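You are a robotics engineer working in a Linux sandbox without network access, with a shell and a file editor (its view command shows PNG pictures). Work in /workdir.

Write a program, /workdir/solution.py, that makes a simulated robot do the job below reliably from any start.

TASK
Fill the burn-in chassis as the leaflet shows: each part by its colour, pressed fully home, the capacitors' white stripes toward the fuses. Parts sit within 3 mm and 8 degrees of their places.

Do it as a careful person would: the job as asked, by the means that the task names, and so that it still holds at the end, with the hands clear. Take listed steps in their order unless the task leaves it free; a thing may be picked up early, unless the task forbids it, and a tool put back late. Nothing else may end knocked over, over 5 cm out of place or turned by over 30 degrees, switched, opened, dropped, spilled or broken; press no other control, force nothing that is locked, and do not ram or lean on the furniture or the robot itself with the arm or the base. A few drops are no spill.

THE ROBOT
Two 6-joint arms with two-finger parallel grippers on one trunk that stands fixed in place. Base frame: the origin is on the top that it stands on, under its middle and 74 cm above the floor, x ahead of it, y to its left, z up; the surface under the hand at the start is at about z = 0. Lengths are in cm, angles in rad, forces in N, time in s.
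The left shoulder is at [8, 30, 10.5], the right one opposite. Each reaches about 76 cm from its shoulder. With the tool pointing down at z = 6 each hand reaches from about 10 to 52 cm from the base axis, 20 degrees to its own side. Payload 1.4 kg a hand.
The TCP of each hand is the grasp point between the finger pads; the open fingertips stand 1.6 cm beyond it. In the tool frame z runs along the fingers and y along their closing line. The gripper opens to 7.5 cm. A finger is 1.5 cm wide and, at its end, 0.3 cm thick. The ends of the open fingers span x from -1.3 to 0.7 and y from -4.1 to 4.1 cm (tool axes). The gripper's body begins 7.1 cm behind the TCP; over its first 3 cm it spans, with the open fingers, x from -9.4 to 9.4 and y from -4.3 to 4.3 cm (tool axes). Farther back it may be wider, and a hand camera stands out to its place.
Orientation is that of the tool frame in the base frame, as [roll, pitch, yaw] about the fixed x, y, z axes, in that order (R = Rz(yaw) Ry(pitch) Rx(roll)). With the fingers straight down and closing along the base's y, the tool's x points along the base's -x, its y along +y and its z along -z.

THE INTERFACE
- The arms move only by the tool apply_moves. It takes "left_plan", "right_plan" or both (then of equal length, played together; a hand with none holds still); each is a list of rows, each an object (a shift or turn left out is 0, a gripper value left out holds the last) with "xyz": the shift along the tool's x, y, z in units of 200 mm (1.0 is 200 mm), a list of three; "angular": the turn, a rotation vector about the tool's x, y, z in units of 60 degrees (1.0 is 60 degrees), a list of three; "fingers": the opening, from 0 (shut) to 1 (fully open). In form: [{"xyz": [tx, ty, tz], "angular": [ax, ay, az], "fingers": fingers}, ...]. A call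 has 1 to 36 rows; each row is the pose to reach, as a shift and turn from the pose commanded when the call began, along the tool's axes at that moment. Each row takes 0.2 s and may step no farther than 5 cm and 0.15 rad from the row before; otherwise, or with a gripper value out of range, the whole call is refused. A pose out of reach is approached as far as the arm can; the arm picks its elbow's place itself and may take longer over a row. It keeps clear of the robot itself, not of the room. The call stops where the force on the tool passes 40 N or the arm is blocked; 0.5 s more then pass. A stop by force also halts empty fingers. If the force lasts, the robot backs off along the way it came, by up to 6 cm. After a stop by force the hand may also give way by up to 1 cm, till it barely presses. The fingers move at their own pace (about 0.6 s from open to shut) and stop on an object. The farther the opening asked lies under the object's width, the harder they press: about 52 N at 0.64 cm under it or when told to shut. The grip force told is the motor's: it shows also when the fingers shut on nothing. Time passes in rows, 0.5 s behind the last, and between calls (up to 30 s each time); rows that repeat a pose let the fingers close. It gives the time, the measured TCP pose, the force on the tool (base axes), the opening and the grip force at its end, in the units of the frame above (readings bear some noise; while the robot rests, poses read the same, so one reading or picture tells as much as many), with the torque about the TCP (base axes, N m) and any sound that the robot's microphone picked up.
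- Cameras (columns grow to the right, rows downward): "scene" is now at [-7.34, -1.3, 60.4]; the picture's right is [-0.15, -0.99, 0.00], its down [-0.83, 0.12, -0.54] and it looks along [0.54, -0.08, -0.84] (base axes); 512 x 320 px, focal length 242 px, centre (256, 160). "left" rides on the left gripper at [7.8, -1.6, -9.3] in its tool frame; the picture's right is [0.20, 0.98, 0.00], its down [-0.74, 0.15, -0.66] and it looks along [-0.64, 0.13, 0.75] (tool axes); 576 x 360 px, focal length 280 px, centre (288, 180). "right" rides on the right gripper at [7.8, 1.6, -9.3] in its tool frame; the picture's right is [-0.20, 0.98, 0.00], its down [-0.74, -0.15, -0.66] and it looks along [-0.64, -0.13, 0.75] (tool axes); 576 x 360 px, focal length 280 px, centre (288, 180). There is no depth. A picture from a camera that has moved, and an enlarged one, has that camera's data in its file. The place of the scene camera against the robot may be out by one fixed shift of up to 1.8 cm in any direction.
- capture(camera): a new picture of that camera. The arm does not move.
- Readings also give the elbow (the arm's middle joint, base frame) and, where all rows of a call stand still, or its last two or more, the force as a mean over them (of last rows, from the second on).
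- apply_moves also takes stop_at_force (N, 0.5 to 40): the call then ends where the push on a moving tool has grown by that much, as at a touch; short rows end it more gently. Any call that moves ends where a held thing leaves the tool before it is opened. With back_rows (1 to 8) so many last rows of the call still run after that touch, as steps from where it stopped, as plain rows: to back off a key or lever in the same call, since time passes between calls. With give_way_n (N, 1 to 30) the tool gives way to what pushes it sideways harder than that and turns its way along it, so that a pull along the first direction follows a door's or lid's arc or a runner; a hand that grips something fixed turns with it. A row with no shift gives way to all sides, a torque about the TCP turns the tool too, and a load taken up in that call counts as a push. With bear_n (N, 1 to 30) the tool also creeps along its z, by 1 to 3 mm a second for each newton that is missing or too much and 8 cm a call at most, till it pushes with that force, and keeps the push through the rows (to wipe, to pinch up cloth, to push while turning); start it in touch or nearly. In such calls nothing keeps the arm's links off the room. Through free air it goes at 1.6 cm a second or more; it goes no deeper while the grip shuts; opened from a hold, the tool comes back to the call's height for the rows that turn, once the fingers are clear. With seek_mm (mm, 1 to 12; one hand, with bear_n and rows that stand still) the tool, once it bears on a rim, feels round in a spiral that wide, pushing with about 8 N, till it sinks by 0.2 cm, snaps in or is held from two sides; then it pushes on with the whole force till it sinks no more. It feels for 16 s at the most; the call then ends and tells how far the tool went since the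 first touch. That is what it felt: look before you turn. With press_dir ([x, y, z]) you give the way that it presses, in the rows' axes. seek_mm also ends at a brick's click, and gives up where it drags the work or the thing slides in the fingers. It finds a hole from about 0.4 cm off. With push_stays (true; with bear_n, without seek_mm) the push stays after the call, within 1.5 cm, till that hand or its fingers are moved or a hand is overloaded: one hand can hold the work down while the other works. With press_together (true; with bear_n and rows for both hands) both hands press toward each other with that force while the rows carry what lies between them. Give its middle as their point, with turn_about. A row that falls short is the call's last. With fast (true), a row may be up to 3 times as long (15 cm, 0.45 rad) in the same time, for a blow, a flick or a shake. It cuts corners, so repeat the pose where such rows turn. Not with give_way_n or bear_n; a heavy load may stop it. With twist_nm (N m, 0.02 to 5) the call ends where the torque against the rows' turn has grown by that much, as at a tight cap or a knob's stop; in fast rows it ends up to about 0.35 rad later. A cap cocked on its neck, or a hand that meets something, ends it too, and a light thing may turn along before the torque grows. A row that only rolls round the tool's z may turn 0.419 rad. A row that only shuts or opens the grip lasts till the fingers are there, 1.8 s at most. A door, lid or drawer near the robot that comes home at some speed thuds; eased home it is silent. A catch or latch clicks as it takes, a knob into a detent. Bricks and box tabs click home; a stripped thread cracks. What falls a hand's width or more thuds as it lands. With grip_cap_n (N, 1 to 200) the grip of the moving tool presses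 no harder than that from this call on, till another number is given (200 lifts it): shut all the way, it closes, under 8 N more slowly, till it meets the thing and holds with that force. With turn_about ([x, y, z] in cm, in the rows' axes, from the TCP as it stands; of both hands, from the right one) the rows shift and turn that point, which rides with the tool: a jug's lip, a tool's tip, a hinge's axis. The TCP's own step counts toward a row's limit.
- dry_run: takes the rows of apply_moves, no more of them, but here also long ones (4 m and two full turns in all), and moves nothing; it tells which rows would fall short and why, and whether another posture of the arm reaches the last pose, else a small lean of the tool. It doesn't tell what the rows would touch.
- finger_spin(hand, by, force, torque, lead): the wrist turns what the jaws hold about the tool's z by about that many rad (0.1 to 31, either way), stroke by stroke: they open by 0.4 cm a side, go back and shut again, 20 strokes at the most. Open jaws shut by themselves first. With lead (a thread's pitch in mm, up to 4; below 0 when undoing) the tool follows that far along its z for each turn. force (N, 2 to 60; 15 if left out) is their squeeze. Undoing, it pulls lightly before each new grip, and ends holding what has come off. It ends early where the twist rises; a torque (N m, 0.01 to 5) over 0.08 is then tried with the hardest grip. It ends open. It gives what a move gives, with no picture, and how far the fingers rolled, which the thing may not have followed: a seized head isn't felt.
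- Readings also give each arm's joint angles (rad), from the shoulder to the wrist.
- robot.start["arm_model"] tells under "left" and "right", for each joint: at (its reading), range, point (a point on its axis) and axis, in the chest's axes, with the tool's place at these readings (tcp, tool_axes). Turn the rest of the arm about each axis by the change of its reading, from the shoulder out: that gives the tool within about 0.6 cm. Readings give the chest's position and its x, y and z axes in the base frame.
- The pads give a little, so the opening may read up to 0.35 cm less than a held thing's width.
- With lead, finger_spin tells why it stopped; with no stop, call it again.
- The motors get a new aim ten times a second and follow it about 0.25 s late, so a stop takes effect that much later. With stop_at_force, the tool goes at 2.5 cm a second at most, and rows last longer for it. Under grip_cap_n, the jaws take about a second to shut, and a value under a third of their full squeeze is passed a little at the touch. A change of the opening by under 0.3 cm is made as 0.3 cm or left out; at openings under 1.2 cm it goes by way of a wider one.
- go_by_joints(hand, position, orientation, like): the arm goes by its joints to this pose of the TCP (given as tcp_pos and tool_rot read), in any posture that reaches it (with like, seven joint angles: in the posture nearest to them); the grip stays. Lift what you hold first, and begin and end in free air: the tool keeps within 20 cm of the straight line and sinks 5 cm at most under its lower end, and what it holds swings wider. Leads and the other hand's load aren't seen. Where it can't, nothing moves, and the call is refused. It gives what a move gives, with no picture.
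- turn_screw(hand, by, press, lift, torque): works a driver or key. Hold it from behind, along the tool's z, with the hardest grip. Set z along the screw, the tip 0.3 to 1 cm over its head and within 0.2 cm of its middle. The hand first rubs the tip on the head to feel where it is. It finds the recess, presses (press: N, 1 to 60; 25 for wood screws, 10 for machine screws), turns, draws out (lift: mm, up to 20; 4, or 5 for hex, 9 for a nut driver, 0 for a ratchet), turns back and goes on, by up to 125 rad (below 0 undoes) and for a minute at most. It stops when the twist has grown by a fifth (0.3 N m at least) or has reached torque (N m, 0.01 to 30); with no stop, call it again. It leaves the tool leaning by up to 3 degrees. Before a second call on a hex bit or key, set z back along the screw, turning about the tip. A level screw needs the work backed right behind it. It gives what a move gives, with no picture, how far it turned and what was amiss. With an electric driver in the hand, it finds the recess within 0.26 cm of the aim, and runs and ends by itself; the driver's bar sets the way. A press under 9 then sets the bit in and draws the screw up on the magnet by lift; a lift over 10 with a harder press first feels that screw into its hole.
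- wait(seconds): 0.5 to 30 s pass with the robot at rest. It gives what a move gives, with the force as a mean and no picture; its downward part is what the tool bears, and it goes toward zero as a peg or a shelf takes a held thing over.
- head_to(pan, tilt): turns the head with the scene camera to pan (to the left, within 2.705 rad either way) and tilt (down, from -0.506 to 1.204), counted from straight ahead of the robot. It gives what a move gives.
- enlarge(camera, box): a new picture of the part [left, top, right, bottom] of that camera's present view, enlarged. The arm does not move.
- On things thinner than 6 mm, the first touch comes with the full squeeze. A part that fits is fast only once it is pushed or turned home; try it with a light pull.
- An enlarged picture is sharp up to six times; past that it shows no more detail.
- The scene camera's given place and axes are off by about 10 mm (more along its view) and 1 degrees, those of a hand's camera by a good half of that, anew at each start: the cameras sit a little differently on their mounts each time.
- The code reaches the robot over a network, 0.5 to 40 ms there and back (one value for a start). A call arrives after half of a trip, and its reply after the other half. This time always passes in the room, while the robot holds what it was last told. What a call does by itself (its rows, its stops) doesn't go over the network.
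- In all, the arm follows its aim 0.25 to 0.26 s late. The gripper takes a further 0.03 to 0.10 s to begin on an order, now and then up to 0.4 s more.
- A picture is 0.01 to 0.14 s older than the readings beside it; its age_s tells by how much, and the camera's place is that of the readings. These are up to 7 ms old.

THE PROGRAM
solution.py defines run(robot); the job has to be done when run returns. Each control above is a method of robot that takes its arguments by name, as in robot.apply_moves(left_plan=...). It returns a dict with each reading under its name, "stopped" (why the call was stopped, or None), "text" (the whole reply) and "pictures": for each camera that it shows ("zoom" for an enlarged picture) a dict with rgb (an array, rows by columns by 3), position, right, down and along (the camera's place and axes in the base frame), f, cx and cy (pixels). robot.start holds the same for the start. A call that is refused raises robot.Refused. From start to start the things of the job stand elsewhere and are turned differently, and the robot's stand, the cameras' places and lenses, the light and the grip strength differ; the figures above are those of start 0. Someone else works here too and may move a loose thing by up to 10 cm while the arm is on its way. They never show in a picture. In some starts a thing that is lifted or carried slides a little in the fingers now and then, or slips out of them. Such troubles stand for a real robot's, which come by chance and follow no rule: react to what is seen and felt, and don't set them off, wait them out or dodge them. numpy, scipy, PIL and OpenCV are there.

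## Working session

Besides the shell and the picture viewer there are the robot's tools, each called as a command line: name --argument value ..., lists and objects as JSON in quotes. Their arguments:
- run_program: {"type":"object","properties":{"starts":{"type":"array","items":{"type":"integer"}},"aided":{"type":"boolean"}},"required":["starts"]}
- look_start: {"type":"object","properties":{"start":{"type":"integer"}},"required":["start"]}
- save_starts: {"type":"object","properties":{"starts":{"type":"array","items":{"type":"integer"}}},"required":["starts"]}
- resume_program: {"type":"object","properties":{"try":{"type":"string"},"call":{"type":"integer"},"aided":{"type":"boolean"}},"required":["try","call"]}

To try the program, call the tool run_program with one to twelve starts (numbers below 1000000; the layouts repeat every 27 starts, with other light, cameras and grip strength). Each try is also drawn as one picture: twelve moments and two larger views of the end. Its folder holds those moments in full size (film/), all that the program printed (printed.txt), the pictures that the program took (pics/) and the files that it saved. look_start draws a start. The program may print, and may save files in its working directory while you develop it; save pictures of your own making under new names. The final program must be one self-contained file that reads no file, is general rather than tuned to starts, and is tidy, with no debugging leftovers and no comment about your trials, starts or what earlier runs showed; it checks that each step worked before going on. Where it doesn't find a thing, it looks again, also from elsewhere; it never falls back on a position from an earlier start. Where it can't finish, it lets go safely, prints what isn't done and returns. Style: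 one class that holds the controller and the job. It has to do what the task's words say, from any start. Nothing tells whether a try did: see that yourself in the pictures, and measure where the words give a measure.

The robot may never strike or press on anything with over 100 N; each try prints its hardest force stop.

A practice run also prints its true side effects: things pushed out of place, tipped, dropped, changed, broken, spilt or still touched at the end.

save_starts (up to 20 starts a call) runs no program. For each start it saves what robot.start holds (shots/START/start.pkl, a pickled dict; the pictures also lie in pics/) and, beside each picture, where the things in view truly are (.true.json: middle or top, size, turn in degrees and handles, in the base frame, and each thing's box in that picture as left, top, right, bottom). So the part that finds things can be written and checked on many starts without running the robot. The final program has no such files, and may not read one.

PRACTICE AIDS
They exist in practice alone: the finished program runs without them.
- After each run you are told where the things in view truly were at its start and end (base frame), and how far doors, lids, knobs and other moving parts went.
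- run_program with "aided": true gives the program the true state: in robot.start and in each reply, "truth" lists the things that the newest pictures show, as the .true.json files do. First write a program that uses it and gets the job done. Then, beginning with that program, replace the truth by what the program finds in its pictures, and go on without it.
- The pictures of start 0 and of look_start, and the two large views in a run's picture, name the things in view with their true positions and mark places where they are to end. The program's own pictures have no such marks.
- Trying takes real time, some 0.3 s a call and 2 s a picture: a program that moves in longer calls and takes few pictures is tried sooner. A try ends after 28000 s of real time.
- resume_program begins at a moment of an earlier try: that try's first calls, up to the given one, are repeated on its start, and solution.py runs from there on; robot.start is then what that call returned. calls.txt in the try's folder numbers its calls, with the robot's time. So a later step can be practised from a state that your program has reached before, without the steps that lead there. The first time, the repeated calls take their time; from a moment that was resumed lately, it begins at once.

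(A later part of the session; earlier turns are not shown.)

```bash
cd /workdir && cat src/00_head.py src/10_geom.py src/50_ctl.py
```

```text
"""Fill the burn-in chassis as its leaflet shows.

Each part is found with the head and hand cameras, picked up however it lies, passed from
hand to hand until it is held pins down, lined up over its socket by eye and pressed home.

Lengths are in cm. The world frame lies on the table under the middle of the chassis, with x
from the fuses to the capacitors. A part's frame lies in the middle of its body, with z along
its pins and, on a capacitor, x toward the stripe.
"""
from itertools import product
from types import SimpleNamespace as Record

import cv2
import numpy as np
from scipy.optimize import least_squares
from scipy.spatial import ConvexHull
from scipy.spatial.transform import Rotation


# ---------------------------------------------------------------- geometry

EX, EY, EZ = np.eye(3)
DOWN = np.diag([-1.0, 1.0, -1.0])
HALF_TURN = np.diag([-1.0, -1.0, 1.0, 1.0])


def length(v):
    return np.linalg.norm(v, axis=-1)


def unit(v):
    return v / np.maximum(length(v), 1e-9)[..., None]


def ramp(x, low, high):
    return np.clip((x - low) / (high - low), 0, 1)


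def turn(vector):
    """Rotation matrices of rotation vectors."""
    vector = np.array(vector, float)
    return Rotation.from_rotvec(vector.reshape(-1, 3)).as_matrix().reshape(vector.shape + (3,))


def about(axis, angle):
    return turn(np.asarray(angle, float)[..., None] * axis)


def rotvec(matrix):
    return Rotation.from_matrix(matrix.reshape(-1, 3, 3)).as_rotvec().reshape(matrix.shape[:-1])


def rigid(rotation=np.eye(3), at=(0, 0, 0)):
    """Poses from rotations and positions."""
    at = np.asarray(at, float)
    pose = np.zeros(np.broadcast_shapes(rotation.shape[:-2], at.shape[:-1]) + (4, 4))
    pose[..., :3, :3], pose[..., :3, 3], pose[..., 3, 3] = rotation, at, 1
    return pose


def shift(vector):
    return rigid(at=vector)


def invert(pose):
    back = pose[..., :3, :3].swapaxes(-1, -2)
    return rigid(back, -(back @ pose[..., :3, 3:])[..., 0])


def carry(pose, points):
    """The points (n, 3) as each of the poses carries them."""
    return np.asarray(points) @ pose[..., :3, :3].swapaxes(-1, -2) + pose[..., None, :3, 3]


def nudge(pose, step):
    """The pose shifted by step[:3] and turned about its own origin by step[3:]."""
    step = np.asarray(step, float)
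    return rigid(turn(step[..., 3:]) @ pose[..., :3, :3], pose[..., :3, 3] + step[..., :3])


def gap(start, end):
    """The step that nudges one pose to the other."""
    spin = rotvec(end[..., :3, :3] @ start[..., :3, :3].swapaxes(-1, -2))
    return np.concatenate([end[..., :3, 3] - start[..., :3, 3], spin], -1)


def levelled(pose):
    """The pose set flat on the table."""
    return rigid(about(EZ, np.arctan2(pose[1, 0], pose[0, 0])), pose[:3, 3] * (1, 1, 0))


def grid(*axes):
    return np.stack(np.meshgrid(*axes, indexing="ij"), -1).reshape(-1, len(axes)).astype(float)


def corners(centre, half):
    return np.asarray(centre) + grid(*[(-h, h) for h in half])


def drum(radius, levels, sides=12, centre=(0, 0)):
    """Corner points of an upright cylinder."""
    angle, z = grid(np.arange(sides) * 2 * np.pi / sides, levels).T
    return np.c_[centre[0] + radius * np.cos(angle), centre[1] + radius * np.sin(angle), z]


def solid(points):
    """The convex body spanned by the points: its corners and its face planes."""
    planes = np.unique(ConvexHull(points).equations.round(4) + 0.0, axis=0)
    return Record(points=np.asarray(points, float), planes=planes)


def moved(body, pose):
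    return Record(points=carry(pose, body.points), planes=body.planes @ invert(pose))


def distance(bodies, points, limit=3.0):
    """How far each point is outside the nearest body, up to the limit; negative inside."""
    flat = np.ascontiguousarray(points.reshape(-1, 3).T, np.float32)
    nearest = np.full(flat.shape[1], limit, np.float32)
    for body in bodies:
        near = np.ones(len(nearest), bool)
        for axis, low, high in zip(flat, body.points.min(0), body.points.max(0)):
            near &= (axis > np.float32(low - limit)) & (axis < np.float32(high + limit))
        index = np.flatnonzero(near)
        planes = body.planes.astype(np.float32)
        outside = (planes[:, :3] @ flat.take(index, 1) + planes[:, 3:]).max(0)
        nearest[index] = np.minimum(nearest[index], outside)
    return nearest.reshape(points.shape[:-1])


def pierce(body, origin, rays):
    """How many ray lengths from the origin each ray enters the body; infinite if it misses."""
    height = body.planes[:, :3] @ origin + body.planes[:, 3]
    rate = body.planes[:, :3] @ rays.T + 1e-12
    cross = -height[:, None] / rate
    enter = np.where(rate < 0, cross, 0).max(0)
    leave = np.where(rate > 0, cross, np.inf).min(0)
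    return np.where(enter < leave, enter, np.inf)


def hidden_share(bodies, eyes, points):
    """How many of the points the bodies hide from each of the eyes, from 0 to 1."""
    return np.mean([np.min([pierce(body, point, eyes - point) for body in bodies], 0) < 1 for point in points], 0)


# ---------------------------------------------------------------- arm kinematics

JOINTS = [0, 1, 3, 4, 5, 6]
DRIFT = 0.16  # how far a joint's error changes with the posture at most


def make_chain(model, chest):
    """An arm's kinematics. Its joints count from the posture of the model, wrist squared."""
    axes = unit(np.array(model["axis"])[JOINTS]) @ chest[:3, :3].T
    signs = np.sign(np.sum(axes * [EZ, EY, EY, EY, -EX, -EZ], 1))
    limits = (np.array(model["range"]) - np.array(model["at"])[:, None])[JOINTS]
    limits = np.sort(limits * signs[:, None], 1)
    tool = Rotation.from_matrix(np.array(model["tool_axes"]).T).as_matrix()
    chain = Record(axes=axes * signs[:, None], tool=chest @ rigid(tool, model["tcp"]),
                   points=carry(chest, np.array(model["point"])[JOINTS]))
    square = np.arcsin(chain.axes[5] @ chain.axes[1]) * np.eye(6)[4]
    chain.tool, chain.points, chain.axes = forward(chain, square)
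    chain.low, chain.high = limits.T - square
    points, axes = chain.points, chain.axes
    chain.wrist = points[5] + axes[5] * ((points[4] - points[5]) @ axes[5])
    straight = inverse(chain, shift(100 * EX) @ chain.tool)[0][2]
    chain.low[2] = max(chain.low[2], straight + 0.2)
    return chain


def forward(chain, q):
    """The tool's pose, and a point and the axis of each joint, at these joint angles."""
    pose, points, axes = rigid(at=np.zeros(q.shape[:-1] + (3,))), [], []
    for i, (point, axis) in enumerate(zip(chain.points, chain.axes)):
        points.append(pose[..., :3, :3] @ point + pose[..., :3, 3])
        axes.append(pose[..., :3, :3] @ axis)
        spin = about(axis, q[..., i])
        pose = pose @ rigid(spin, point - spin @ point)
    return pose @ chain.tool, np.stack(points, -2), np.stack(axes, -2)


def inverse(chain, pose):
    """The joint angles for tool poses, and how much farther the arm could reach."""
    points, axes = chain.points, chain.axes
    side, out = axes[1], np.cross(axes[1], axes[0])
    motion = pose @ invert(chain.tool)
    wrist = motion[..., :3, :3] @ chain.wrist + motion[..., :3, 3] - points[0]
    radius = np.maximum(np.hypot(wrist @ out, wrist @ side), 1.0)
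    offset = (chain.wrist - points[0]) @ side
    swing = np.arctan2(wrist @ side, wrist @ out) - np.arcsin(offset / radius)
    basis = np.array([axes[4], axes[1], axes[5]])
    rest = basis @ about(axes[0], -swing) @ motion[..., :3, :3] @ basis.T
    pitch = np.arctan2(rest[..., 0, 2], rest[..., 2, 2])
    yaw = -np.arcsin(np.clip(rest[..., 1, 2], -1, 1))
    roll = np.arctan2(rest[..., 1, 0], rest[..., 1, 1])
    shoulder, elbow, bend, end = (np.r_[points[1:4], [chain.wrist]] - points[0]) @ (out + 1j * axes[0])
    goal = radius + 1j * (wrist @ axes[0]) - (end - bend) * np.exp(-1j * pitch) - shoulder
    upper, fore = elbow - shoulder, bend - elbow
    cosine = (abs(goal) ** 2 - abs(upper) ** 2 - abs(fore) ** 2) / (2 * abs(upper * fore))
    fold = np.arccos(np.clip(cosine, -1, 1)) + np.angle(fore / upper)
    lift = -np.angle(goal / (upper + fore * np.exp(-1j * fold)))
    flex = (pitch - lift - fold + np.pi) % (2 * np.pi) - np.pi
    return np.stack([swing, lift, fold, flex, yaw, roll], -1), abs(upper) + abs(fore) - abs(goal)


def drifted(chain, poses, way):
    """The tool poses shifted by the way, or by as much of it as turns no joint farther than it can drift."""
    start, shares = inverse(chain, poses)[0], np.ones(poses.shape[:-2] + (1,))
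    for _ in range(4):
        turned = abs(inverse(chain, shift(shares * way) @ poses)[0] - start).max(-1, keepdims=True)
        shares = np.minimum(shares * (DRIFT / (turned + 1e-9)) ** 0.9, 1)
        if shares.min(initial=1) == 1:
            break
    return shift(shares * way) @ poses


def jacobian(chain, q, point):
    """How a point that rides with the tool shifts, and how the tool turns, with each joint."""
    _, points, axes = forward(chain, q)
    return np.r_[np.cross(axes, point - points).T, axes.T]


class ChassisFiller:
    """The controller of both arms and the job. A setback is raised as a RuntimeError."""

    def __init__(self, robot):
        self.robot = robot
        self.rng = np.random.default_rng(1)
        start = robot.start
        chest = rigid(np.array(start["chest axes"]).T, start["chest position"])
        self.head = Record(name="scene", pose=None, gains=np.ones(3), lens=start["pictures"]["scene"])
        self.arms = []
        for name, side in (("left", -1), ("right", 1)):
            self.arms.append(Record(
                name=name, side=side, chain=make_chain(start["arm_model"][name], chest), gains=np.ones(3),
                lens=start["pictures"][name], sense=np.zeros(6), opening=OPEN, held=None, sightings=[]))
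        self.read(start)
        for arm in self.arms:
            arm.mount = invert(forward(arm.chain, arm.q)[0]) @ camera_pose(arm.lens)
            arm.rest = inverse(arm.chain, PARKING[arm.name])[0]
        self.stand = np.eye(4)
        self.errors = np.zeros(len(ERROR_SIZES))
        self.set_errors(self.errors)
        self.chassis = None
        self.leaflet, self.printed = [], []
        self.wanted = {}  # the colour for each socket
        self.loose = []
        self.visited = []  # each place to which a hand has been sent for a part
        self.placed = {}  # the part in each socket
        self.done = set()  # the sockets whose parts are home
        self.setbacks = dict.fromkeys(SOCKETS, 0)
        self.tables = {}
        self.meetings = None

    def other(self, arm):
        return self.arms[arm is self.arms[0]]

    # ------------------------------------------------------------ joint control

    def read(self, reply):
        """Take in the readings of a reply."""
        for arm in self.arms:
            spin = Rotation.from_euler("xyz", reply[arm.name + "_tool_rot"]).as_matrix()
            arm.q = inverse(arm.chain, rigid(spin, reply[arm.name + "_tcp_pos"]))[0]
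            arm.angles = arm.q - PLAY * arm.sense
            arm.width = reply[arm.name + "_width"]
            arm.force = np.array(reply[arm.name + "_wrist_force"])

    def anchor(self, arm):
        """Command the pose that the arm is in, so that later rows start from a known pose."""
        arm.aim = np.clip(arm.q, arm.chain.low + 0.01, arm.chain.high - 0.01)
        pose = forward(arm.chain, arm.aim)[0]
        try:
            self.read(self.robot.go_by_joints(
                hand=arm.name, position=pose[:3, 3].tolist(),
                orientation=Rotation.from_matrix(pose[:3, :3]).as_euler("xyz").tolist()))
            arm.adrift = False
        except self.robot.Refused:
            arm.aim, arm.adrift = arm.q, True

    def play(self, arm, aims, opening=None, **options):
        """Send the joints through these aims; a move that is cut short is a setback."""
        path = [arm.aim]
        for aim in np.clip(aims, arm.chain.low + 0.005, arm.chain.high - 0.005):
            poses = forward(arm.chain, np.linspace(path[-1], aim, 9))[0]
            steps = gap(poses[:-1], poses[1:])
            rows = 8 * max(length(steps[:, :3]).max() / 4.6, length(steps[:, 3:]).max() / 0.14)
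            path += list(np.linspace(path[-1], aim, int(rows) + 2)[1:])
        while len(path) > 1:
            poses = forward(arm.chain, np.array(path[:37]))[0]
            steps = gap(np.eye(4), invert(poses[0]) @ poses[1:])
            steps = steps[np.maximum.accumulate(length(steps[:, 3:])) < 2.9]  # under half a turn a call
            plan = [{"xyz": (step[:3] / 20).tolist(), "angular": (step[3:] * 3 / np.pi).tolist()} for step in steps]
            if opening is not None:
                arm.opening = min(opening, OPEN)
                plan[0]["fingers"] = arm.opening / OPEN
            reply = self.robot.apply_moves(**{arm.name + "_plan": plan}, **options)
            self.read(reply)
            path = path[len(plan):]
            arm.aim = path[0]
            if reply["stopped"] or "out of reach" in reply["text"] or "would meet" in reply["text"]:
                for each in self.arms:  # a stop changes the commanded pose of both hands
                    self.anchor(each)
                raise RuntimeError(reply["stopped"] or "the arm fell short")

    def drive(self, arm, path, opening=None):
        """Take the links along a path of angles, each aim leading by what friction holds back."""
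        aims, aim, reached = [], arm.aim, arm.angles
        for angles in path:
            moving = abs(angles - reached) > 0.001
            arm.sense = np.where(moving, np.sign(angles - reached), arm.sense)
            reached = np.where(moving, angles, reached)
            aim = np.where(moving, angles + arm.sense * (friction_lag(arm.chain, angles) + PLAY), aim)
            aims.append(aim)
        self.play(arm, aims + [aim], opening)

    def relax(self, arm):
        """Aim each joint at where it is, so that it does not creep on."""
        self.play(arm, [arm.q])

    def set_fingers(self, arm, opening):
        self.play(arm, [arm.aim], opening)

    def tool(self, arm, angles=None):
        """The tool's pose in the world, now or at the given angles."""
        angles = arm.angles if angles is None else angles
        return arm.base @ drifted(arm.chain, forward(arm.chain, angles + arm.offsets)[0], arm.drift) @ arm.tip

    def posture(self, arm, poses):
        """The true angles for tool poses in the world, and how far these are from a limit."""
        angles, spare = inverse(arm.chain, invert(arm.base) @ poses @ invert(arm.tip))
        return angles, np.minimum(leeway(arm.chain, angles), spare / 19)

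    def solve(self, arm, poses):
        """The angles to be read at tool poses in the world, and how far these or the true ones are from a limit."""
        angles, margins = self.posture(arm, poses)
        near = margins > -0.2
        local = invert(arm.base) @ poses[near] @ invert(arm.tip)
        read, spare = inverse(arm.chain, drifted(arm.chain, local, -arm.drift))
        angles[near], margins = read - arm.offsets, np.array(margins)
        margins[near] = np.min([margins[near], leeway(arm.chain, angles[near]), spare / 19], 0)
        return angles, margins

    def glide(self, arm, goal, step=1.0):
        """Take the tool straight toward a pose, so many cm a row, as far as the arm reaches."""
        start = self.tool(arm)
        way = gap(start, goal)
        count = int(max(length(way[:3]), length(way[3:]) * 12) / step) + 1
        angles, margins = self.solve(arm, nudge(start, np.arange(1, count + 1)[:, None] / count * way))
        within = np.flatnonzero(margins > -0.05)
        if not len(within):
            raise RuntimeError("the pose is out of reach")
        self.drive(arm, angles[:within[-1] + 1])

    def press(self, arm, point, *forces, rows=2):
        """Push a point of the tool straight down with each of the forces for so many rows, then ease off."""
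        try:
            for force in forces:
                spot = carry(forward(arm.chain, arm.q)[0], [point])[0]
                aim = arm.q - force * jacobian(arm.chain, arm.q, spot)[2] / STIFFNESS
                self.play(arm, np.r_[np.linspace(arm.aim, aim, 6)[1:], [aim] * rows])
            self.relax(arm)
        except RuntimeError:
            pass  # the robot has eased off by itself; what the push did is looked at next

    def best_step(self, arm, grip, goal, tolerance, caution=1):
        """The step of the joints that most surely takes what rides at the grip to the goal.

        Each joint that moves adds its scatter, so with caution a small step is left to the finest joints.
        """
        pose = self.tool(arm) @ grip
        rates = gap(pose, self.tool(arm, arm.angles + 1e-4 * np.eye(6)) @ grip).T * 1e4 / tolerance[:, None]
        error = gap(pose, goal) / tolerance
        choices = grid(*[(0, 1)] * 6)
        steps = np.linalg.pinv(rates * choices[:, None], 1e-6) @ error
        misses = length(steps @ rates.T - error) ** 2 + caution * choices @ (length(rates.T) * SCATTER) ** 2
        ends = arm.angles + steps
        allowed = (((ends > arm.chain.low + 0.02) & (ends < arm.chain.high - 0.02)) | (choices == 0)).all(1)
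        return steps[np.argmin(misses + 1e6 * ~(allowed & (abs(steps).max(1) < 0.3)))]

    def steer(self, arm, goal, tolerance, tries=2):
        """Bring the tool to a nearby pose, within the tolerance of each coordinate if it can."""
        for _ in range(tries):
            if length(gap(self.tool(arm), goal) / tolerance) < 1.5:
                break
            step = self.best_step(arm, np.eye(4), goal, tolerance)
            if step.any():
                self.drive(arm, np.linspace(arm.angles, arm.angles + step, 3)[1:])

    # ------------------------------------------------------------ what stands where, and routes through it

    def hand(self, arm, angles=None):
        """The bodies of the gripper and of what it holds, now or at the given angles."""
        bodies = hand_bodies(arm.width, [arm.side]) + (part_bodies(arm.held) if arm.held else [])
        return [moved(body, self.tool(arm, angles)) for body in bodies]

    def limb_lines(self, arm, tools):
        """Points along each link of the arm, with its tool at these poses."""
        return carry(arm.base, limb_points(arm.chain, self.posture(arm, tools)[0]))

    def limbs(self, arm, angles=None):
        return [limb_body(line) for line in self.limb_lines(arm, self.tool(arm, angles))]

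    def frame(self, arm):
        """What stands still around the robot itself."""
        return [moved(body, arm.base) for body in (TRUNK, AISLE)]

    def home(self, socket):
        return self.chassis @ home_pose(socket)

    def loose_bodies(self, without=None):
        return [body for part in self.loose if part is not without for body in part_bodies(part)]

    def seated(self, without=None):
        """The bodies of the parts in their sockets."""
        return [moved(part.shape.body, self.home(socket))
                for socket, part in self.placed.items() if part is not without]

    def fittings(self, without=None):
        return self.leaflet + self.seated(without)

    def furniture(self):
        """What stands on the kit board, besides the parts."""
        return HOLDER_BODIES + [moved(body, self.chassis) for body in CHASSIS_BODIES]

    def things(self, without=None):
        """The table and all that is on it, if need be without one part."""
        if self.chassis is None:
            return []
        return GROUND + self.furniture() + self.fittings(without) + self.loose_bodies(without)

    def obstacles(self, arm):
        other = self.other(arm)
        return self.things() + self.frame(arm) + self.hand(other) + self.limbs(other)

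    def room_among(self, arm, angles, bodies, width):
        """How far the arm, with what it holds, is from the bodies at each of these angles."""
        points = [finger_points(width), bulk_points([arm.side])]
        points += [body.points for body in part_bodies(arm.held)] if arm.held else []
        tools = self.tool(arm, angles)
        hand = distance(bodies, carry(tools, np.concatenate(points)), 6.0).min(-1)
        return np.minimum(hand, distance(bodies, self.limb_lines(arm, tools)[:, 1:], 6.0 + LIMB).min((1, 2)) - LIMB)

    def headroom(self, arm, angles, bodies, width=OPEN):
        """How far the arm is from the bodies, and its hand from the arm itself, at each of these angles."""
        return np.minimum(self.room_among(arm, angles, bodies, width), own_room(arm.chain, angles))

    def route(self, arm, goal, width):
        """Angles to pass through, so that the arm gets to the goal clear of everything."""
        bodies, start, up = self.obstacles(arm), arm.angles, -SHOULDER
        routes = [[start + a * up, goal + b * up] for a, b in product((0, 0.12, 0.25, 0.45), repeat=2)]
        routes += [[start + 0.15 * up, (start + goal) / 2 + 0.3 * up + detour, goal + 0.15 * up]
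                   for detour in self.rng.normal(size=(30, 6)) * (0.25, 0.25, 0.3, 0.4, 0.3, 0.3)]
        routes = [np.clip([start, *vias, goal], arm.chain.low + 0.02, arm.chain.high - 0.02) for vias in routes]
        best, least = None, np.inf
        for vias in sorted(routes, key=lambda vias: (abs(np.diff(vias, axis=0)) @ (3, 3, 2, 1, 1, 1)).sum()):
            angles = np.concatenate([np.linspace(a, b, int(abs(b - a) @ (30, 30, 20, 12, 10, 6) / 1.5) + 2)
                                     for a, b in zip(vias, vias[1:])])
            room = self.headroom(arm, angles, bodies, width)
            poses = self.tool(arm, angles)
            gone = np.cumsum(np.r_[0, length(gap(poses[:-1], poses[1:]) * (1, 1, 1, 8, 8, 8))])
            needed = np.minimum(room[0] + 0.2 * gone, room[-1] + 0.2 * (gone[-1] - gone)).clip(max=2.8)
            if (needed - room).max() < least:
                best, least = vias, (needed - room).max()
            if least < 0.3:
                break
        if least > 2:
            raise RuntimeError("there is no clear way")
        return best[1:]

    def travel(self, arm, goal, opening=None):
        """Take the arm to these angles through free air, slowing down at the end so as not to overshoot."""
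        *vias, goal = self.route(arm, goal, max(arm.width, opening or 0))
        vias = [via for via in vias for _ in range(2) if (via != goal).any()]
        last = vias[-1] if vias else arm.angles
        way = length(gap(self.tool(arm, last), self.tool(arm, goal)) * (1, 1, 1, 12, 12, 12))
        easing = [goal + (last - goal) * left / way for left in (4.5, 2.2, 0.8) if left < way]
        self.drive(arm, [*vias, *easing, goal], opening)
        if arm.adrift:
            self.anchor(arm)

    def park(self, arm):
        if abs(arm.rest - arm.angles).max() > 0.05:
            self.travel(arm, arm.rest)

    def parked(self, arm):
        """The bodies of an arm once it is parked."""
        foot = moved(solid(drum(7.5, (0, 20), centre=arm.chain.points[0, :2])), arm.base)
        return self.hand(arm, arm.rest) + self.limbs(arm, arm.rest) + [foot]
```

```bash
cd /workdir && cat src/70_job.py
```

```text
    # ------------------------------------------------------------ picking up and passing on

    def forget(self, part):
        self.loose = [other for other in self.loose if other is not part]

    def locate(self, arm, part):
        """Bring the record of a loose part up to date by the hand's camera."""
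        place = part.pose[:3, 3]
        self.loose = [other for other in self.loose if other is part or other.colour != part.colour
                      or length(other.pose[:3, 3] - place) > 2]
        view = mask_off(self.look(arm, place, 2), self.things(part) + self.screens(arm))
        found = recognise([view, part.view], place, part.colour, self.supports(place, part), self.rng, part.pose)
        if (found is None or self.is_phantom(found)
                or length(found.pose[:3, 3] - place) > (2 if found.shape is part.shape else 1)):
            self.forget(part)
            raise RuntimeError("a part is no longer where it was")
        vars(part).update(vars(found))

    def stand_off(self, arm, tool, back):
        """The angles that keep the tool so far back from a pose, or as far as the arm can."""
        angles, margins = self.solve(arm, tool @ shift(np.linspace(-back, -3, 8)[:, None] * EZ))
        return angles[np.argmax(margins > 0.03)]

    def close_on(self, arm, part, tool):
        """Slide the open fingers over a part, from just in front of it, and shut them."""
        self.glide(arm, tool, 0.6)
        self.steer(arm, tool, GRASP_TOLERANCE, 1)
        miss = gap(np.eye(4), invert(tool) @ self.tool(arm))[:3]
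        grip = squared(part.shape, invert(self.tool(arm)) @ part.pose)
        if abs(miss[1]) > 0.6 or length(miss) > 1.0 or pad_areas(part.shape, grip) < LEAST_AREA:
            raise RuntimeError("the fingers did not get round the part")
        self.set_fingers(arm, 0)
        if abs(arm.width + PAD_GIVE - grip_widths(part.shape, grip)) > 0.4:
            raise RuntimeError("the fingers did not close on the part")
        return Record(**{**vars(part), "pose": grip, "settled": False})

    def grip_view(self, arm, view):
        """A view of the held part, in the tool frame and with what may hide the part masked off."""
        tool = view.pose @ invert(arm.mount)
        fittings = [moved(body, invert(tool)) for body in self.fittings()]
        return mask_off(reframed(view, tool), finger_bodies(arm.width) + fittings)

    def check_grip(self, arm):
        """Look whether the part is between the fingers, and how it sits there."""
        part = arm.held
        view = self.look(arm, (self.tool(arm) @ part.pose)[:3, 3], 1.8)
        fit = fit_held(self.grip_view(arm, view), part, arm.width, self.rng)
        if fit.share < 0.45 or fit.shown < (0.08 if fit.share > 0.8 else 0.2):
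            raise RuntimeError("the part is not seen in the fingers")
        part.pose, part.settled = fit.pose, part.settled or fit.share > 0.8

    def lift(self, arm):
        """Raise the held part straight up. One that sticks is pulled ever harder, then steadily till it creeps out.

        The chassis would come along with a hard pull, so a part on it gets only light ones.
        """
        start = self.tool(arm)
        harder = [(16, 2)] if self.on_chassis(start @ arm.held.pose) else [(24, 2)] + [(32, 30)] * 16
        self.glide(arm, shift(2.5 * EZ) @ start, 0.5)
        for force, rows in [(8, 2), (16, 2)] + harder:
            if self.tool(arm)[2, 3] - start[2, 3] > 1.1 + force / 30:
                return
            self.press(arm, arm.held.pose[:3, 3], -force, rows=rows)
        arm.held = None
        raise RuntimeError("the part is stuck")

    def pick(self, plan):
        """Look at the part from close by, take hold of it and lift it."""
        arm, part = plan.arm, plan.part
        kind, tight = (part.shape, part.colour), plan.tight
        self.park(self.other(arm))
        for _ in range(3):
            looked = plan.tool
            self.travel(arm, self.stand_off(arm, looked, entry(part.shape, plan.grip) + 3), plan.opening + 1)
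            self.locate(arm, part)
            plan = self.plan_pick([arm], [part], plan.socket, looked)
            if plan is None or plan.tight > tight or part.shape is not kind[0] or part.colour != kind[1]:
                raise RuntimeError("the part does not lie as it seemed to")
            if length(gap(looked, plan.tool) * (1, 1, 1, 4, 4, 4)) < 2.5:
                break
        else:
            raise RuntimeError("the part looks different from each side")
        self.set_fingers(arm, plan.opening)
        before = plan.tool @ shift(-(entry(part.shape, plan.grip) + 0.5) * EZ)
        self.glide(arm, before)
        self.steer(arm, before, GRASP_TOLERANCE)
        bodies = self.things(part) + self.screens(arm)
        if not still_there(mask_off(self.look(arm, part.pose[:3, 3], 1.6), bodies), part):
            self.forget(part)
            raise RuntimeError("a part is no longer where it was")
        arm.held = self.close_on(arm, part, plan.tool)
        arm.held.tries = 0
        self.forget(part)
        self.lift(arm)
        self.check_grip(arm)
        if pad_areas(part.shape, arm.held.pose) < LEAST_AREA:
            self.glide(arm, plan.tool, 0.5)
            self.release(arm, -4 * plan.tool[:3, 2])
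            raise RuntimeError("the grip on the part is too weak")

    def push(self, plan):
        """Push a part that lies too close to something into the open, and look where it has got to."""
        arm, part = plan.arm, plan.part
        self.park(self.other(arm))
        self.travel(arm, self.solve(arm, shift(6 * EZ) @ plan.tool)[0], 0)
        self.locate(arm, part)
        plan = self.plan_push([arm], [part])
        if plan is None:
            raise RuntimeError("the part does not lie as it seemed to")
        self.travel(arm, self.solve(arm, shift(4.5 * EZ) @ plan.tool)[0], plan.opening)
        self.glide(arm, plan.tool, 0.5)
        self.steer(arm, plan.tool, GRASP_TOLERANCE, 1)
        if length(gap(plan.tool, self.tool(arm))[:3]) > 0.6:
            raise RuntimeError("the fingers did not get behind the part")
        self.forget(part)
        self.glide(arm, shift(plan.way) @ plan.tool, 0.4)
        self.glide(arm, shift(5 * EZ - unit(plan.way)) @ self.tool(arm))
        self.survey()

    def find_offered(self, taker):
        """The pose of the part in the other hand, set right by this hand's camera if that sees it well."""
        giver = self.other(taker)
        part, pose = giver.held, self.tool(giver) @ giver.held.pose
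        hands = [moved(body, self.tool(arm)) for arm in self.arms for body in hand_bodies(arm.width, [])]
        fit = fit_offered(mask_off(self.look(taker, pose[:3, 3], 1.8), hands), part, pose, self.rng)
        if fit.matched < 15 or fit.share < 0.5:
            return pose
        part.votes = part.votes + fit.votes
        return fit.pose

    def hand_over(self, giver, costs):
        """Pass the part to the other hand, by the cheapest of its grips that can be had."""
        taker, shape = self.other(giver), giver.held.shape
        self.park(taker)
        holding, grip = self.plan_meeting(giver, costs)
        self.travel(giver, holding)
        self.check_grip(giver)
        if hand_room(shape, giver.held.pose[None], grip[None])[0, 0] < 0.1:
            raise RuntimeError("the part has slid in the fingers")
        pose = self.tool(giver) @ giver.held.pose
        self.travel(taker, self.stand_off(taker, pose @ invert(grip), 7), grip_widths(shape, grip) + 1.0)
        pose = self.find_offered(taker)
        before = pose @ invert(grip) @ shift(-(entry(shape, grip) + 0.4) * EZ)
        self.glide(taker, before)
        self.steer(taker, before, GRASP_TOLERANCE)
        offered = Record(**{**vars(giver.held), "pose": pose})
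        taker.held, giver.held = self.close_on(taker, offered, pose @ invert(grip)), None
        self.release(giver, -self.tool(giver)[:3, 2] * BACK_OFF)
        self.check_grip(taker)
        self.park(giver)

    def release(self, arm, way):
        """Open the fingers a little and take them away."""
        arm.held = None
        self.relax(arm)
        self.set_fingers(arm, arm.width + 0.8)
        self.glide(arm, shift(way) @ self.tool(arm), 0.7)

    def put_down(self, arm):
        """Lay the held part down on a free place."""
        self.park(self.other(arm))
        tool = self.plan_rest(arm)
        self.travel(arm, self.solve(arm, shift(3 * EZ) @ tool)[0])
        self.glide(arm, tool, 0.5)
        self.release(arm, 4 * EZ)

    # ------------------------------------------------------------ seating

    def sight_chassis(self, arm):
        """A view from a hand over the chassis, set in its true place by the sockets."""
        view = self.look(arm)
        if not self.align(arm, view):
            raise RuntimeError("the sockets are not seen")
        return view

    def sight_pins(self, arm, bias):
        """The true pose of the tool, and that of the pins' tips in its frame."""
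        view, part = self.sight_chassis(arm), arm.held
        fit = refine_held(self.grip_view(arm, view), part, part.pose)
        if fit.share < GOOD_SHARE or apart(part.shape, fit.pose, part.pose) > 0.2:
            self.check_grip(arm)
        else:
            part.pose = fit.pose
        return view.pose @ invert(arm.mount), shift(bias) @ part.pose @ shift(part.shape.tips.mean(0))

    def sinking(self, arm, angles, tips, depth):
        """The step of the shoulder alone that takes the pins so far down."""
        rate = np.diff((self.tool(arm, angles + np.outer((0, 0.01), SHOULDER)) @ tips)[:, 2, 3]) / 0.01
        return -depth / rate * SHOULDER

    def line_up(self, arm, touch, bias):
        """Hold the pins over their holes, so that lowering the arm from its shoulder takes their tips to this pose."""
        pins = arm.held.shape.tips * (1, 1, 0)
        for allowed in np.linspace(0.05, 0.12, 7):
            tool, tips = self.sight_pins(arm, bias)
            drift = self.tool(arm) @ invert(tool)
            height = (tool @ tips)[2, 3] - SOCKET_TOP
            landing = invert(drift) @ self.tool(arm, arm.angles + self.sinking(arm, arm.angles, tips, height)) @ tips
            miss = length((carry(landing, pins) - carry(touch, pins))[:, :2]).max()
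            askew = length(gap(landing, touch)[3:]) > 0.7 * allowed and allowed < 0.09
            if miss < allowed and height < HOVER + 0.5 and not askew:
                break
            angles, margin = self.solve(arm, drift @ touch @ invert(tips))
            if margin < -0.03:
                raise RuntimeError("the socket is out of reach with this grip")
            goal = self.tool(arm, angles - self.sinking(arm, angles, tips, HOVER)) @ tips
            step = self.best_step(arm, tips, goal, SEAT_TOLERANCE, 0.1 if askew else 1)
            if abs(step).max() < 0.002:
                break
            self.drive(arm, np.linspace(arm.angles, arm.angles + step, 4)[1:])
            self.relax(arm)
        return tips, height

    def sink(self, arm, tips, depth, rows):
        """Lower the pins by so much, from the shoulder alone."""
        step = self.sinking(arm, arm.angles, tips, depth)
        self.drive(arm, np.linspace(arm.angles, arm.angles + step, rows + 1)[1:])

    def try_pins(self, arm, tips, bias, force):
        """Press the pins down; gives how deep they are then seen to be in the socket."""
        self.press(arm, tips[:3, 3], force)
        tool, tips = self.sight_pins(arm, bias)
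        return SOCKET_TOP - (tool @ tips)[2, 3]

    def enter(self, arm, socket):
        """Get the pins into their holes, trying a little to each side if need be."""
        bias, across = np.zeros(3), self.tool(arm)[:3, 1] * (1, 1, 0)
        for aside in np.array(FEELERS) @ [np.cross(across, EZ), across]:
            touch = shift(aside) @ self.home(socket) @ shift(arm.held.shape.half[2] * EZ)
            tips, height = self.line_up(arm, touch, bias)
            self.sink(arm, tips, height + 0.7, 8)
            for force in ENTERING_FORCES:
                depth = self.try_pins(arm, tips, bias, force)
                if depth > 0.3:
                    return
                low = self.tool(arm)[2, 3]
                self.sink(arm, tips, -HOVER, 3)
                self.relax(arm)
                if self.tool(arm)[2, 3] > low + HOVER / 3:
                    break  # else the holes may be holding the pins back
            # The pins stood on the socket, which tells how far they are from the camera.
            sight = tips[:3, 3] - arm.mount[:3, 3]
            bias = (bias + sight * depth / (self.tool(arm)[2, :3] @ sight)).clip(-0.25, 0.25)
        raise RuntimeError("the pins do not find their holes")

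    def seat(self, arm, socket):
        """Push the held part into the socket and let go of it."""
        part, kind = arm.held, KINDS[arm.held.shape.name]
        self.park(self.other(arm))
        for height in (2.0, 0.4):
            costs = self.direct_costs(arm, part, part.pose[None], socket)[:, 0]
            if costs.min() >= NEVER:
                raise RuntimeError("the part cannot be seated with this grip")
            part.pose = part.pose @ twins(part.shape)[costs.argmin()]
            tool = shift((kind.pin + HOVER + height) * EZ) @ self.home(socket) @ invert(part.pose)
            self.travel(arm, self.solve(arm, tool)[0])
            if height > 1:
                self.sight_chassis(arm)
                self.check_grip(arm)
        self.anchor(arm)
        self.enter(arm, socket)
        self.press(arm, carry(part.pose, part.shape.tips).mean(0), *SEATING_FORCES)
        part.tries, self.placed[socket] = 0, part
        lowest = carry(self.tool(arm), finger_points(arm.width))[:, 2].min()
        self.release(arm, (SOCKET_TOP + 2 * kind.half[2] + kind.pin + 0.4 - lowest) * EZ)

    def inspect(self, arm, socket):
        """Look how the part stands in the socket; gives the hand's true pose."""
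        view, part = self.sight_chassis(arm), self.placed[socket]
        tool = view.pose @ invert(arm.mount)
        view = mask_off(view, self.fittings(part) + [moved(body, tool) for body in finger_bodies(arm.width)])
        pose = fit_seated(view, part, self.home(socket))
        if pose is None:
            if part.tries > 1:
                del self.placed[socket]
            raise RuntimeError("the part does not stand in its socket")
        part.view, part.pose = view, pose
        return tool

    def press_top(self, plan, socket, tool):
        """Press on the top of the part in the socket, toward the side that stands higher.

        The farther it has to go, the less hard: should it give at once, the hand follows with a blow.
        """
        arm, part = plan.arm, self.placed[socket]
        higher = (part.pose[2, :3] / 0.07).clip(-1, 1) * 0.55 * part.shape.half * (1, 1, 0)
        goal = self.tool(arm) @ invert(tool) @ self.home(socket) @ shift(higher) @ invert(plan.grip)
        over = shift((proudness(part) + 0.4) * EZ) @ goal
        self.glide(arm, over, 0.5)
        self.steer(arm, over, GRASP_TOLERANCE)
        self.glide(arm, shift(-0.2 * EZ) @ goal, 0.25)
        self.press(arm, plan.point, *np.minimum(PRESSING_FORCES, 47 - 19 * min(proudness(part), 1.7)))
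        self.glide(arm, shift(1.5 * EZ) @ goal, 0.5)

    def press_home(self, socket):
        """Press the part in the socket home with the shut fingertips, and look whether it is.

        One that had far to go may have jammed at a slant, so it is done only after a look from another side.
        """
        part = self.placed[socket]
        plan = min((self.plan_press(arm, socket) for arm in self.arms), key=lambda plan: plan.cost)
        arm, part.tries = plan.arm, part.tries + 1
        if plan.cost >= NEVER:
            raise RuntimeError("no hand can press on the part")
        self.park(self.other(arm))
        self.travel(arm, plan.raised, 0)
        tool = self.inspect(arm, socket)
        doubtful = proudness(part) > 0.45 and part.tries < 3
        for allowed in (0.24, 0.3):
            self.press_top(plan, socket, tool)
            tool = self.inspect(arm, socket)
            if proudness(part) < allowed:
                return doubtful or self.done.add(socket)
        if part.tries > 2:
            self.loose.append(self.placed.pop(socket))
        raise RuntimeError("the part does not go home")

    # ------------------------------------------------------------ the job

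    def deliver(self, arm, socket):
        """Pass the held part from hand to hand until it can be seated, ever less choosily, and seat it."""
        for passes in range(5):
            part, grip = arm.held, arm.held.pose[None]
            onward = self.indirect_costs(arm, part, grip, socket)[0]
            if self.direct_costs(arm, part, grip, socket).min() < min(onward.min() + 0.7 * passes, NEVER):
                return self.seat(arm, socket)
            if onward.min() >= NEVER:
                break
            self.hand_over(arm, onward + max(passes + part.tries - 1, 0) * self.rng.random(len(onward)))
            arm = self.other(arm)
        self.put_down(arm)
        raise RuntimeError("no grip was found that seats the part")

    def on_chassis(self, pose):
        return (abs((invert(self.chassis) @ pose)[:2, 3]) < CHASSIS_HALF).all()

    def choose(self, socket):
        """Plan to pick up a part for the socket, or to push one clear; every third try goes the other way."""
        spares = [part for part in self.loose if self.belongs(part, socket)]
        strays = [part for part in spares if self.on_chassis(part.pose) and self.visits(part) < 3]
        plan = self.plan_pick(self.arms, strays, socket) or self.plan_pick(self.arms, spares, socket)
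        if plan is None:
            return self.plan_push(self.arms, spares)
        if plan.tight != (self.visits(plan.part) % 3 == 2):
            return self.plan_push(self.arms, [plan.part]) or plan
        return plan

    def search(self, socket):
        """Plan how to get at a part for the socket; where that fails, look again, from ever more places."""
        stops = [None, None] + [part.pose[:3, 3] for part in self.loose if part.colour == self.wanted[socket]]
        for i, place in enumerate(stops + list(TOUR)):
            if i == 1:
                self.survey()
            if place is not None:
                self.look_closer(place)
            if socket in self.placed:
                return None
            if plan := self.choose(socket):
                return plan
        self.setbacks[socket] += 3
        raise RuntimeError(f"no part for {socket} is found within reach")

    def look_closer(self, place):
        """Look at a place on the table with a hand's camera."""
        self.loose = [part for part in self.loose if length(part.pose[:3, 3] - place) > 1]
        for arm in sorted(self.arms, key=lambda arm: arm.side * place[1]):
            self.park(self.other(arm))
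            sights = self.sights(arm, place, 18, 28, 3.5)
            if len(sights):
                eyes = (self.tool(arm, sights) @ arm.mount)[:, :3, 3]
                hidden = hidden_share(self.things(), eyes, place + drum(1.5, [0.3], 6))
                self.travel(arm, sights[np.argmin(length(sights - arm.angles) + 5 * hidden)])
                return self.collect(arm, self.look(arm))

    def back_off(self, arm):
        """Get a hand into free air: parked if it is empty, else where its camera sees the part well."""
        def cramped():
            return self.headroom(arm, arm.angles[None], self.obstacles(arm), arm.width)[0] < 1.5

        if arm.width < 0.6:
            arm.held = None
        if arm.held is None:
            if arm.opening < 0.5:
                self.set_fingers(arm, arm.width + 1.0)
            for _ in range(2):
                if cramped():
                    self.glide(arm, self.tool(arm) @ shift(-3.5 * EZ), 0.5)
            return self.park(arm)
        if cramped():
            self.lift(arm)
        sights = self.sights(arm, np.array([-12, -10 * arm.side, 0]), 22, 30, 3)
        if len(sights):
            self.travel(arm, sights[np.argmin(length(sights - arm.angles))])

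    def attempt(self, step, *arguments):
        """Take a step; gives whether it went without a setback."""
        try:
            step(*arguments)
        except (RuntimeError, ValueError, self.robot.Refused) as setback:
            print("Setback:", setback)
            return False
        return True

    def insist(self, step, *arguments):
        """Take a step that the job cannot do without, up to three times."""
        if not any(self.attempt(step, *arguments) for _ in range(3)):
            raise RuntimeError("the job cannot be begun")

    def holder(self):
        return next((arm for arm in self.arms if arm.held), None)

    def recover(self):
        """After a setback, free both hands and look round, only at the chassis if the part is still held."""
        for arm in sorted(self.arms, key=lambda arm: arm.held is not None):
            self.attempt(self.back_off, arm)
        self.attempt(self.check_chassis if self.holder() else self.survey)

    def advance(self, socket):
        """Do what comes next for the socket: fetch a part, bring the one that is held, or press it home."""
        if arm := self.holder():
            arm.held.tries += 1
            if arm.held.tries > 3 or socket in self.placed or not self.belongs(arm.held, socket):
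                self.put_down(arm)
                return self.survey()
            self.check_grip(arm)
        elif socket not in self.placed and (plan := self.search(socket)):
            self.visited.append(plan.part.pose[:3, 3])
            self.setbacks[socket] += plan.step == self.push
            plan.step(plan)
        if self.holder():
            self.deliver(self.holder(), socket)
        if socket in self.placed:
            self.press_home(socket)

    def next_socket(self):
        """The socket to work on: one of the first step that is not done, or None."""
        left = [socket for socket in SOCKETS if socket not in self.done and self.setbacks[socket] < PATIENCE]
        arm = self.holder()
        return min(left, default=None, key=lambda socket: (
            list(KINDS).index(SOCKETS[socket][0]), not (arm and self.belongs(arm.held, socket)),
            (socket in self.placed) == bool(arm), self.setbacks[socket] // 4))

    def fill(self):
        """Fill the sockets in the order of the leaflet's steps."""
        while (socket := self.next_socket()) is not None:
            if not self.attempt(self.advance, socket):
                self.setbacks[socket] += 1
                self.recover()

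    def prepare(self):
        """Find the chassis, the leaflet and the parts, and learn where the hands truly are."""
        for arm in self.arms:
            self.anchor(arm)
        for arm in self.arms:
            self.insist(self.park, arm)
        for step in (self.find_chassis, self.read_leaflet, self.survey):
            self.insist(step)
        for arm, step in product(self.arms, (self.find_mount, self.calibrate, self.park)):
            self.insist(step, arm)

    def work(self):
        """Do the job, look it over, and leave with the hands empty and clear."""
        if self.attempt(self.prepare):
            self.fill()
            self.attempt(self.survey)
            self.fill()
        for arm in self.arms:
            if arm.held:
                self.attempt(self.put_down, arm)
            self.attempt(self.park, arm)
        missing = [socket for socket in SOCKETS if socket not in self.done]
        print("Not done: " + ", ".join(missing) if missing else "All parts are home.")
```

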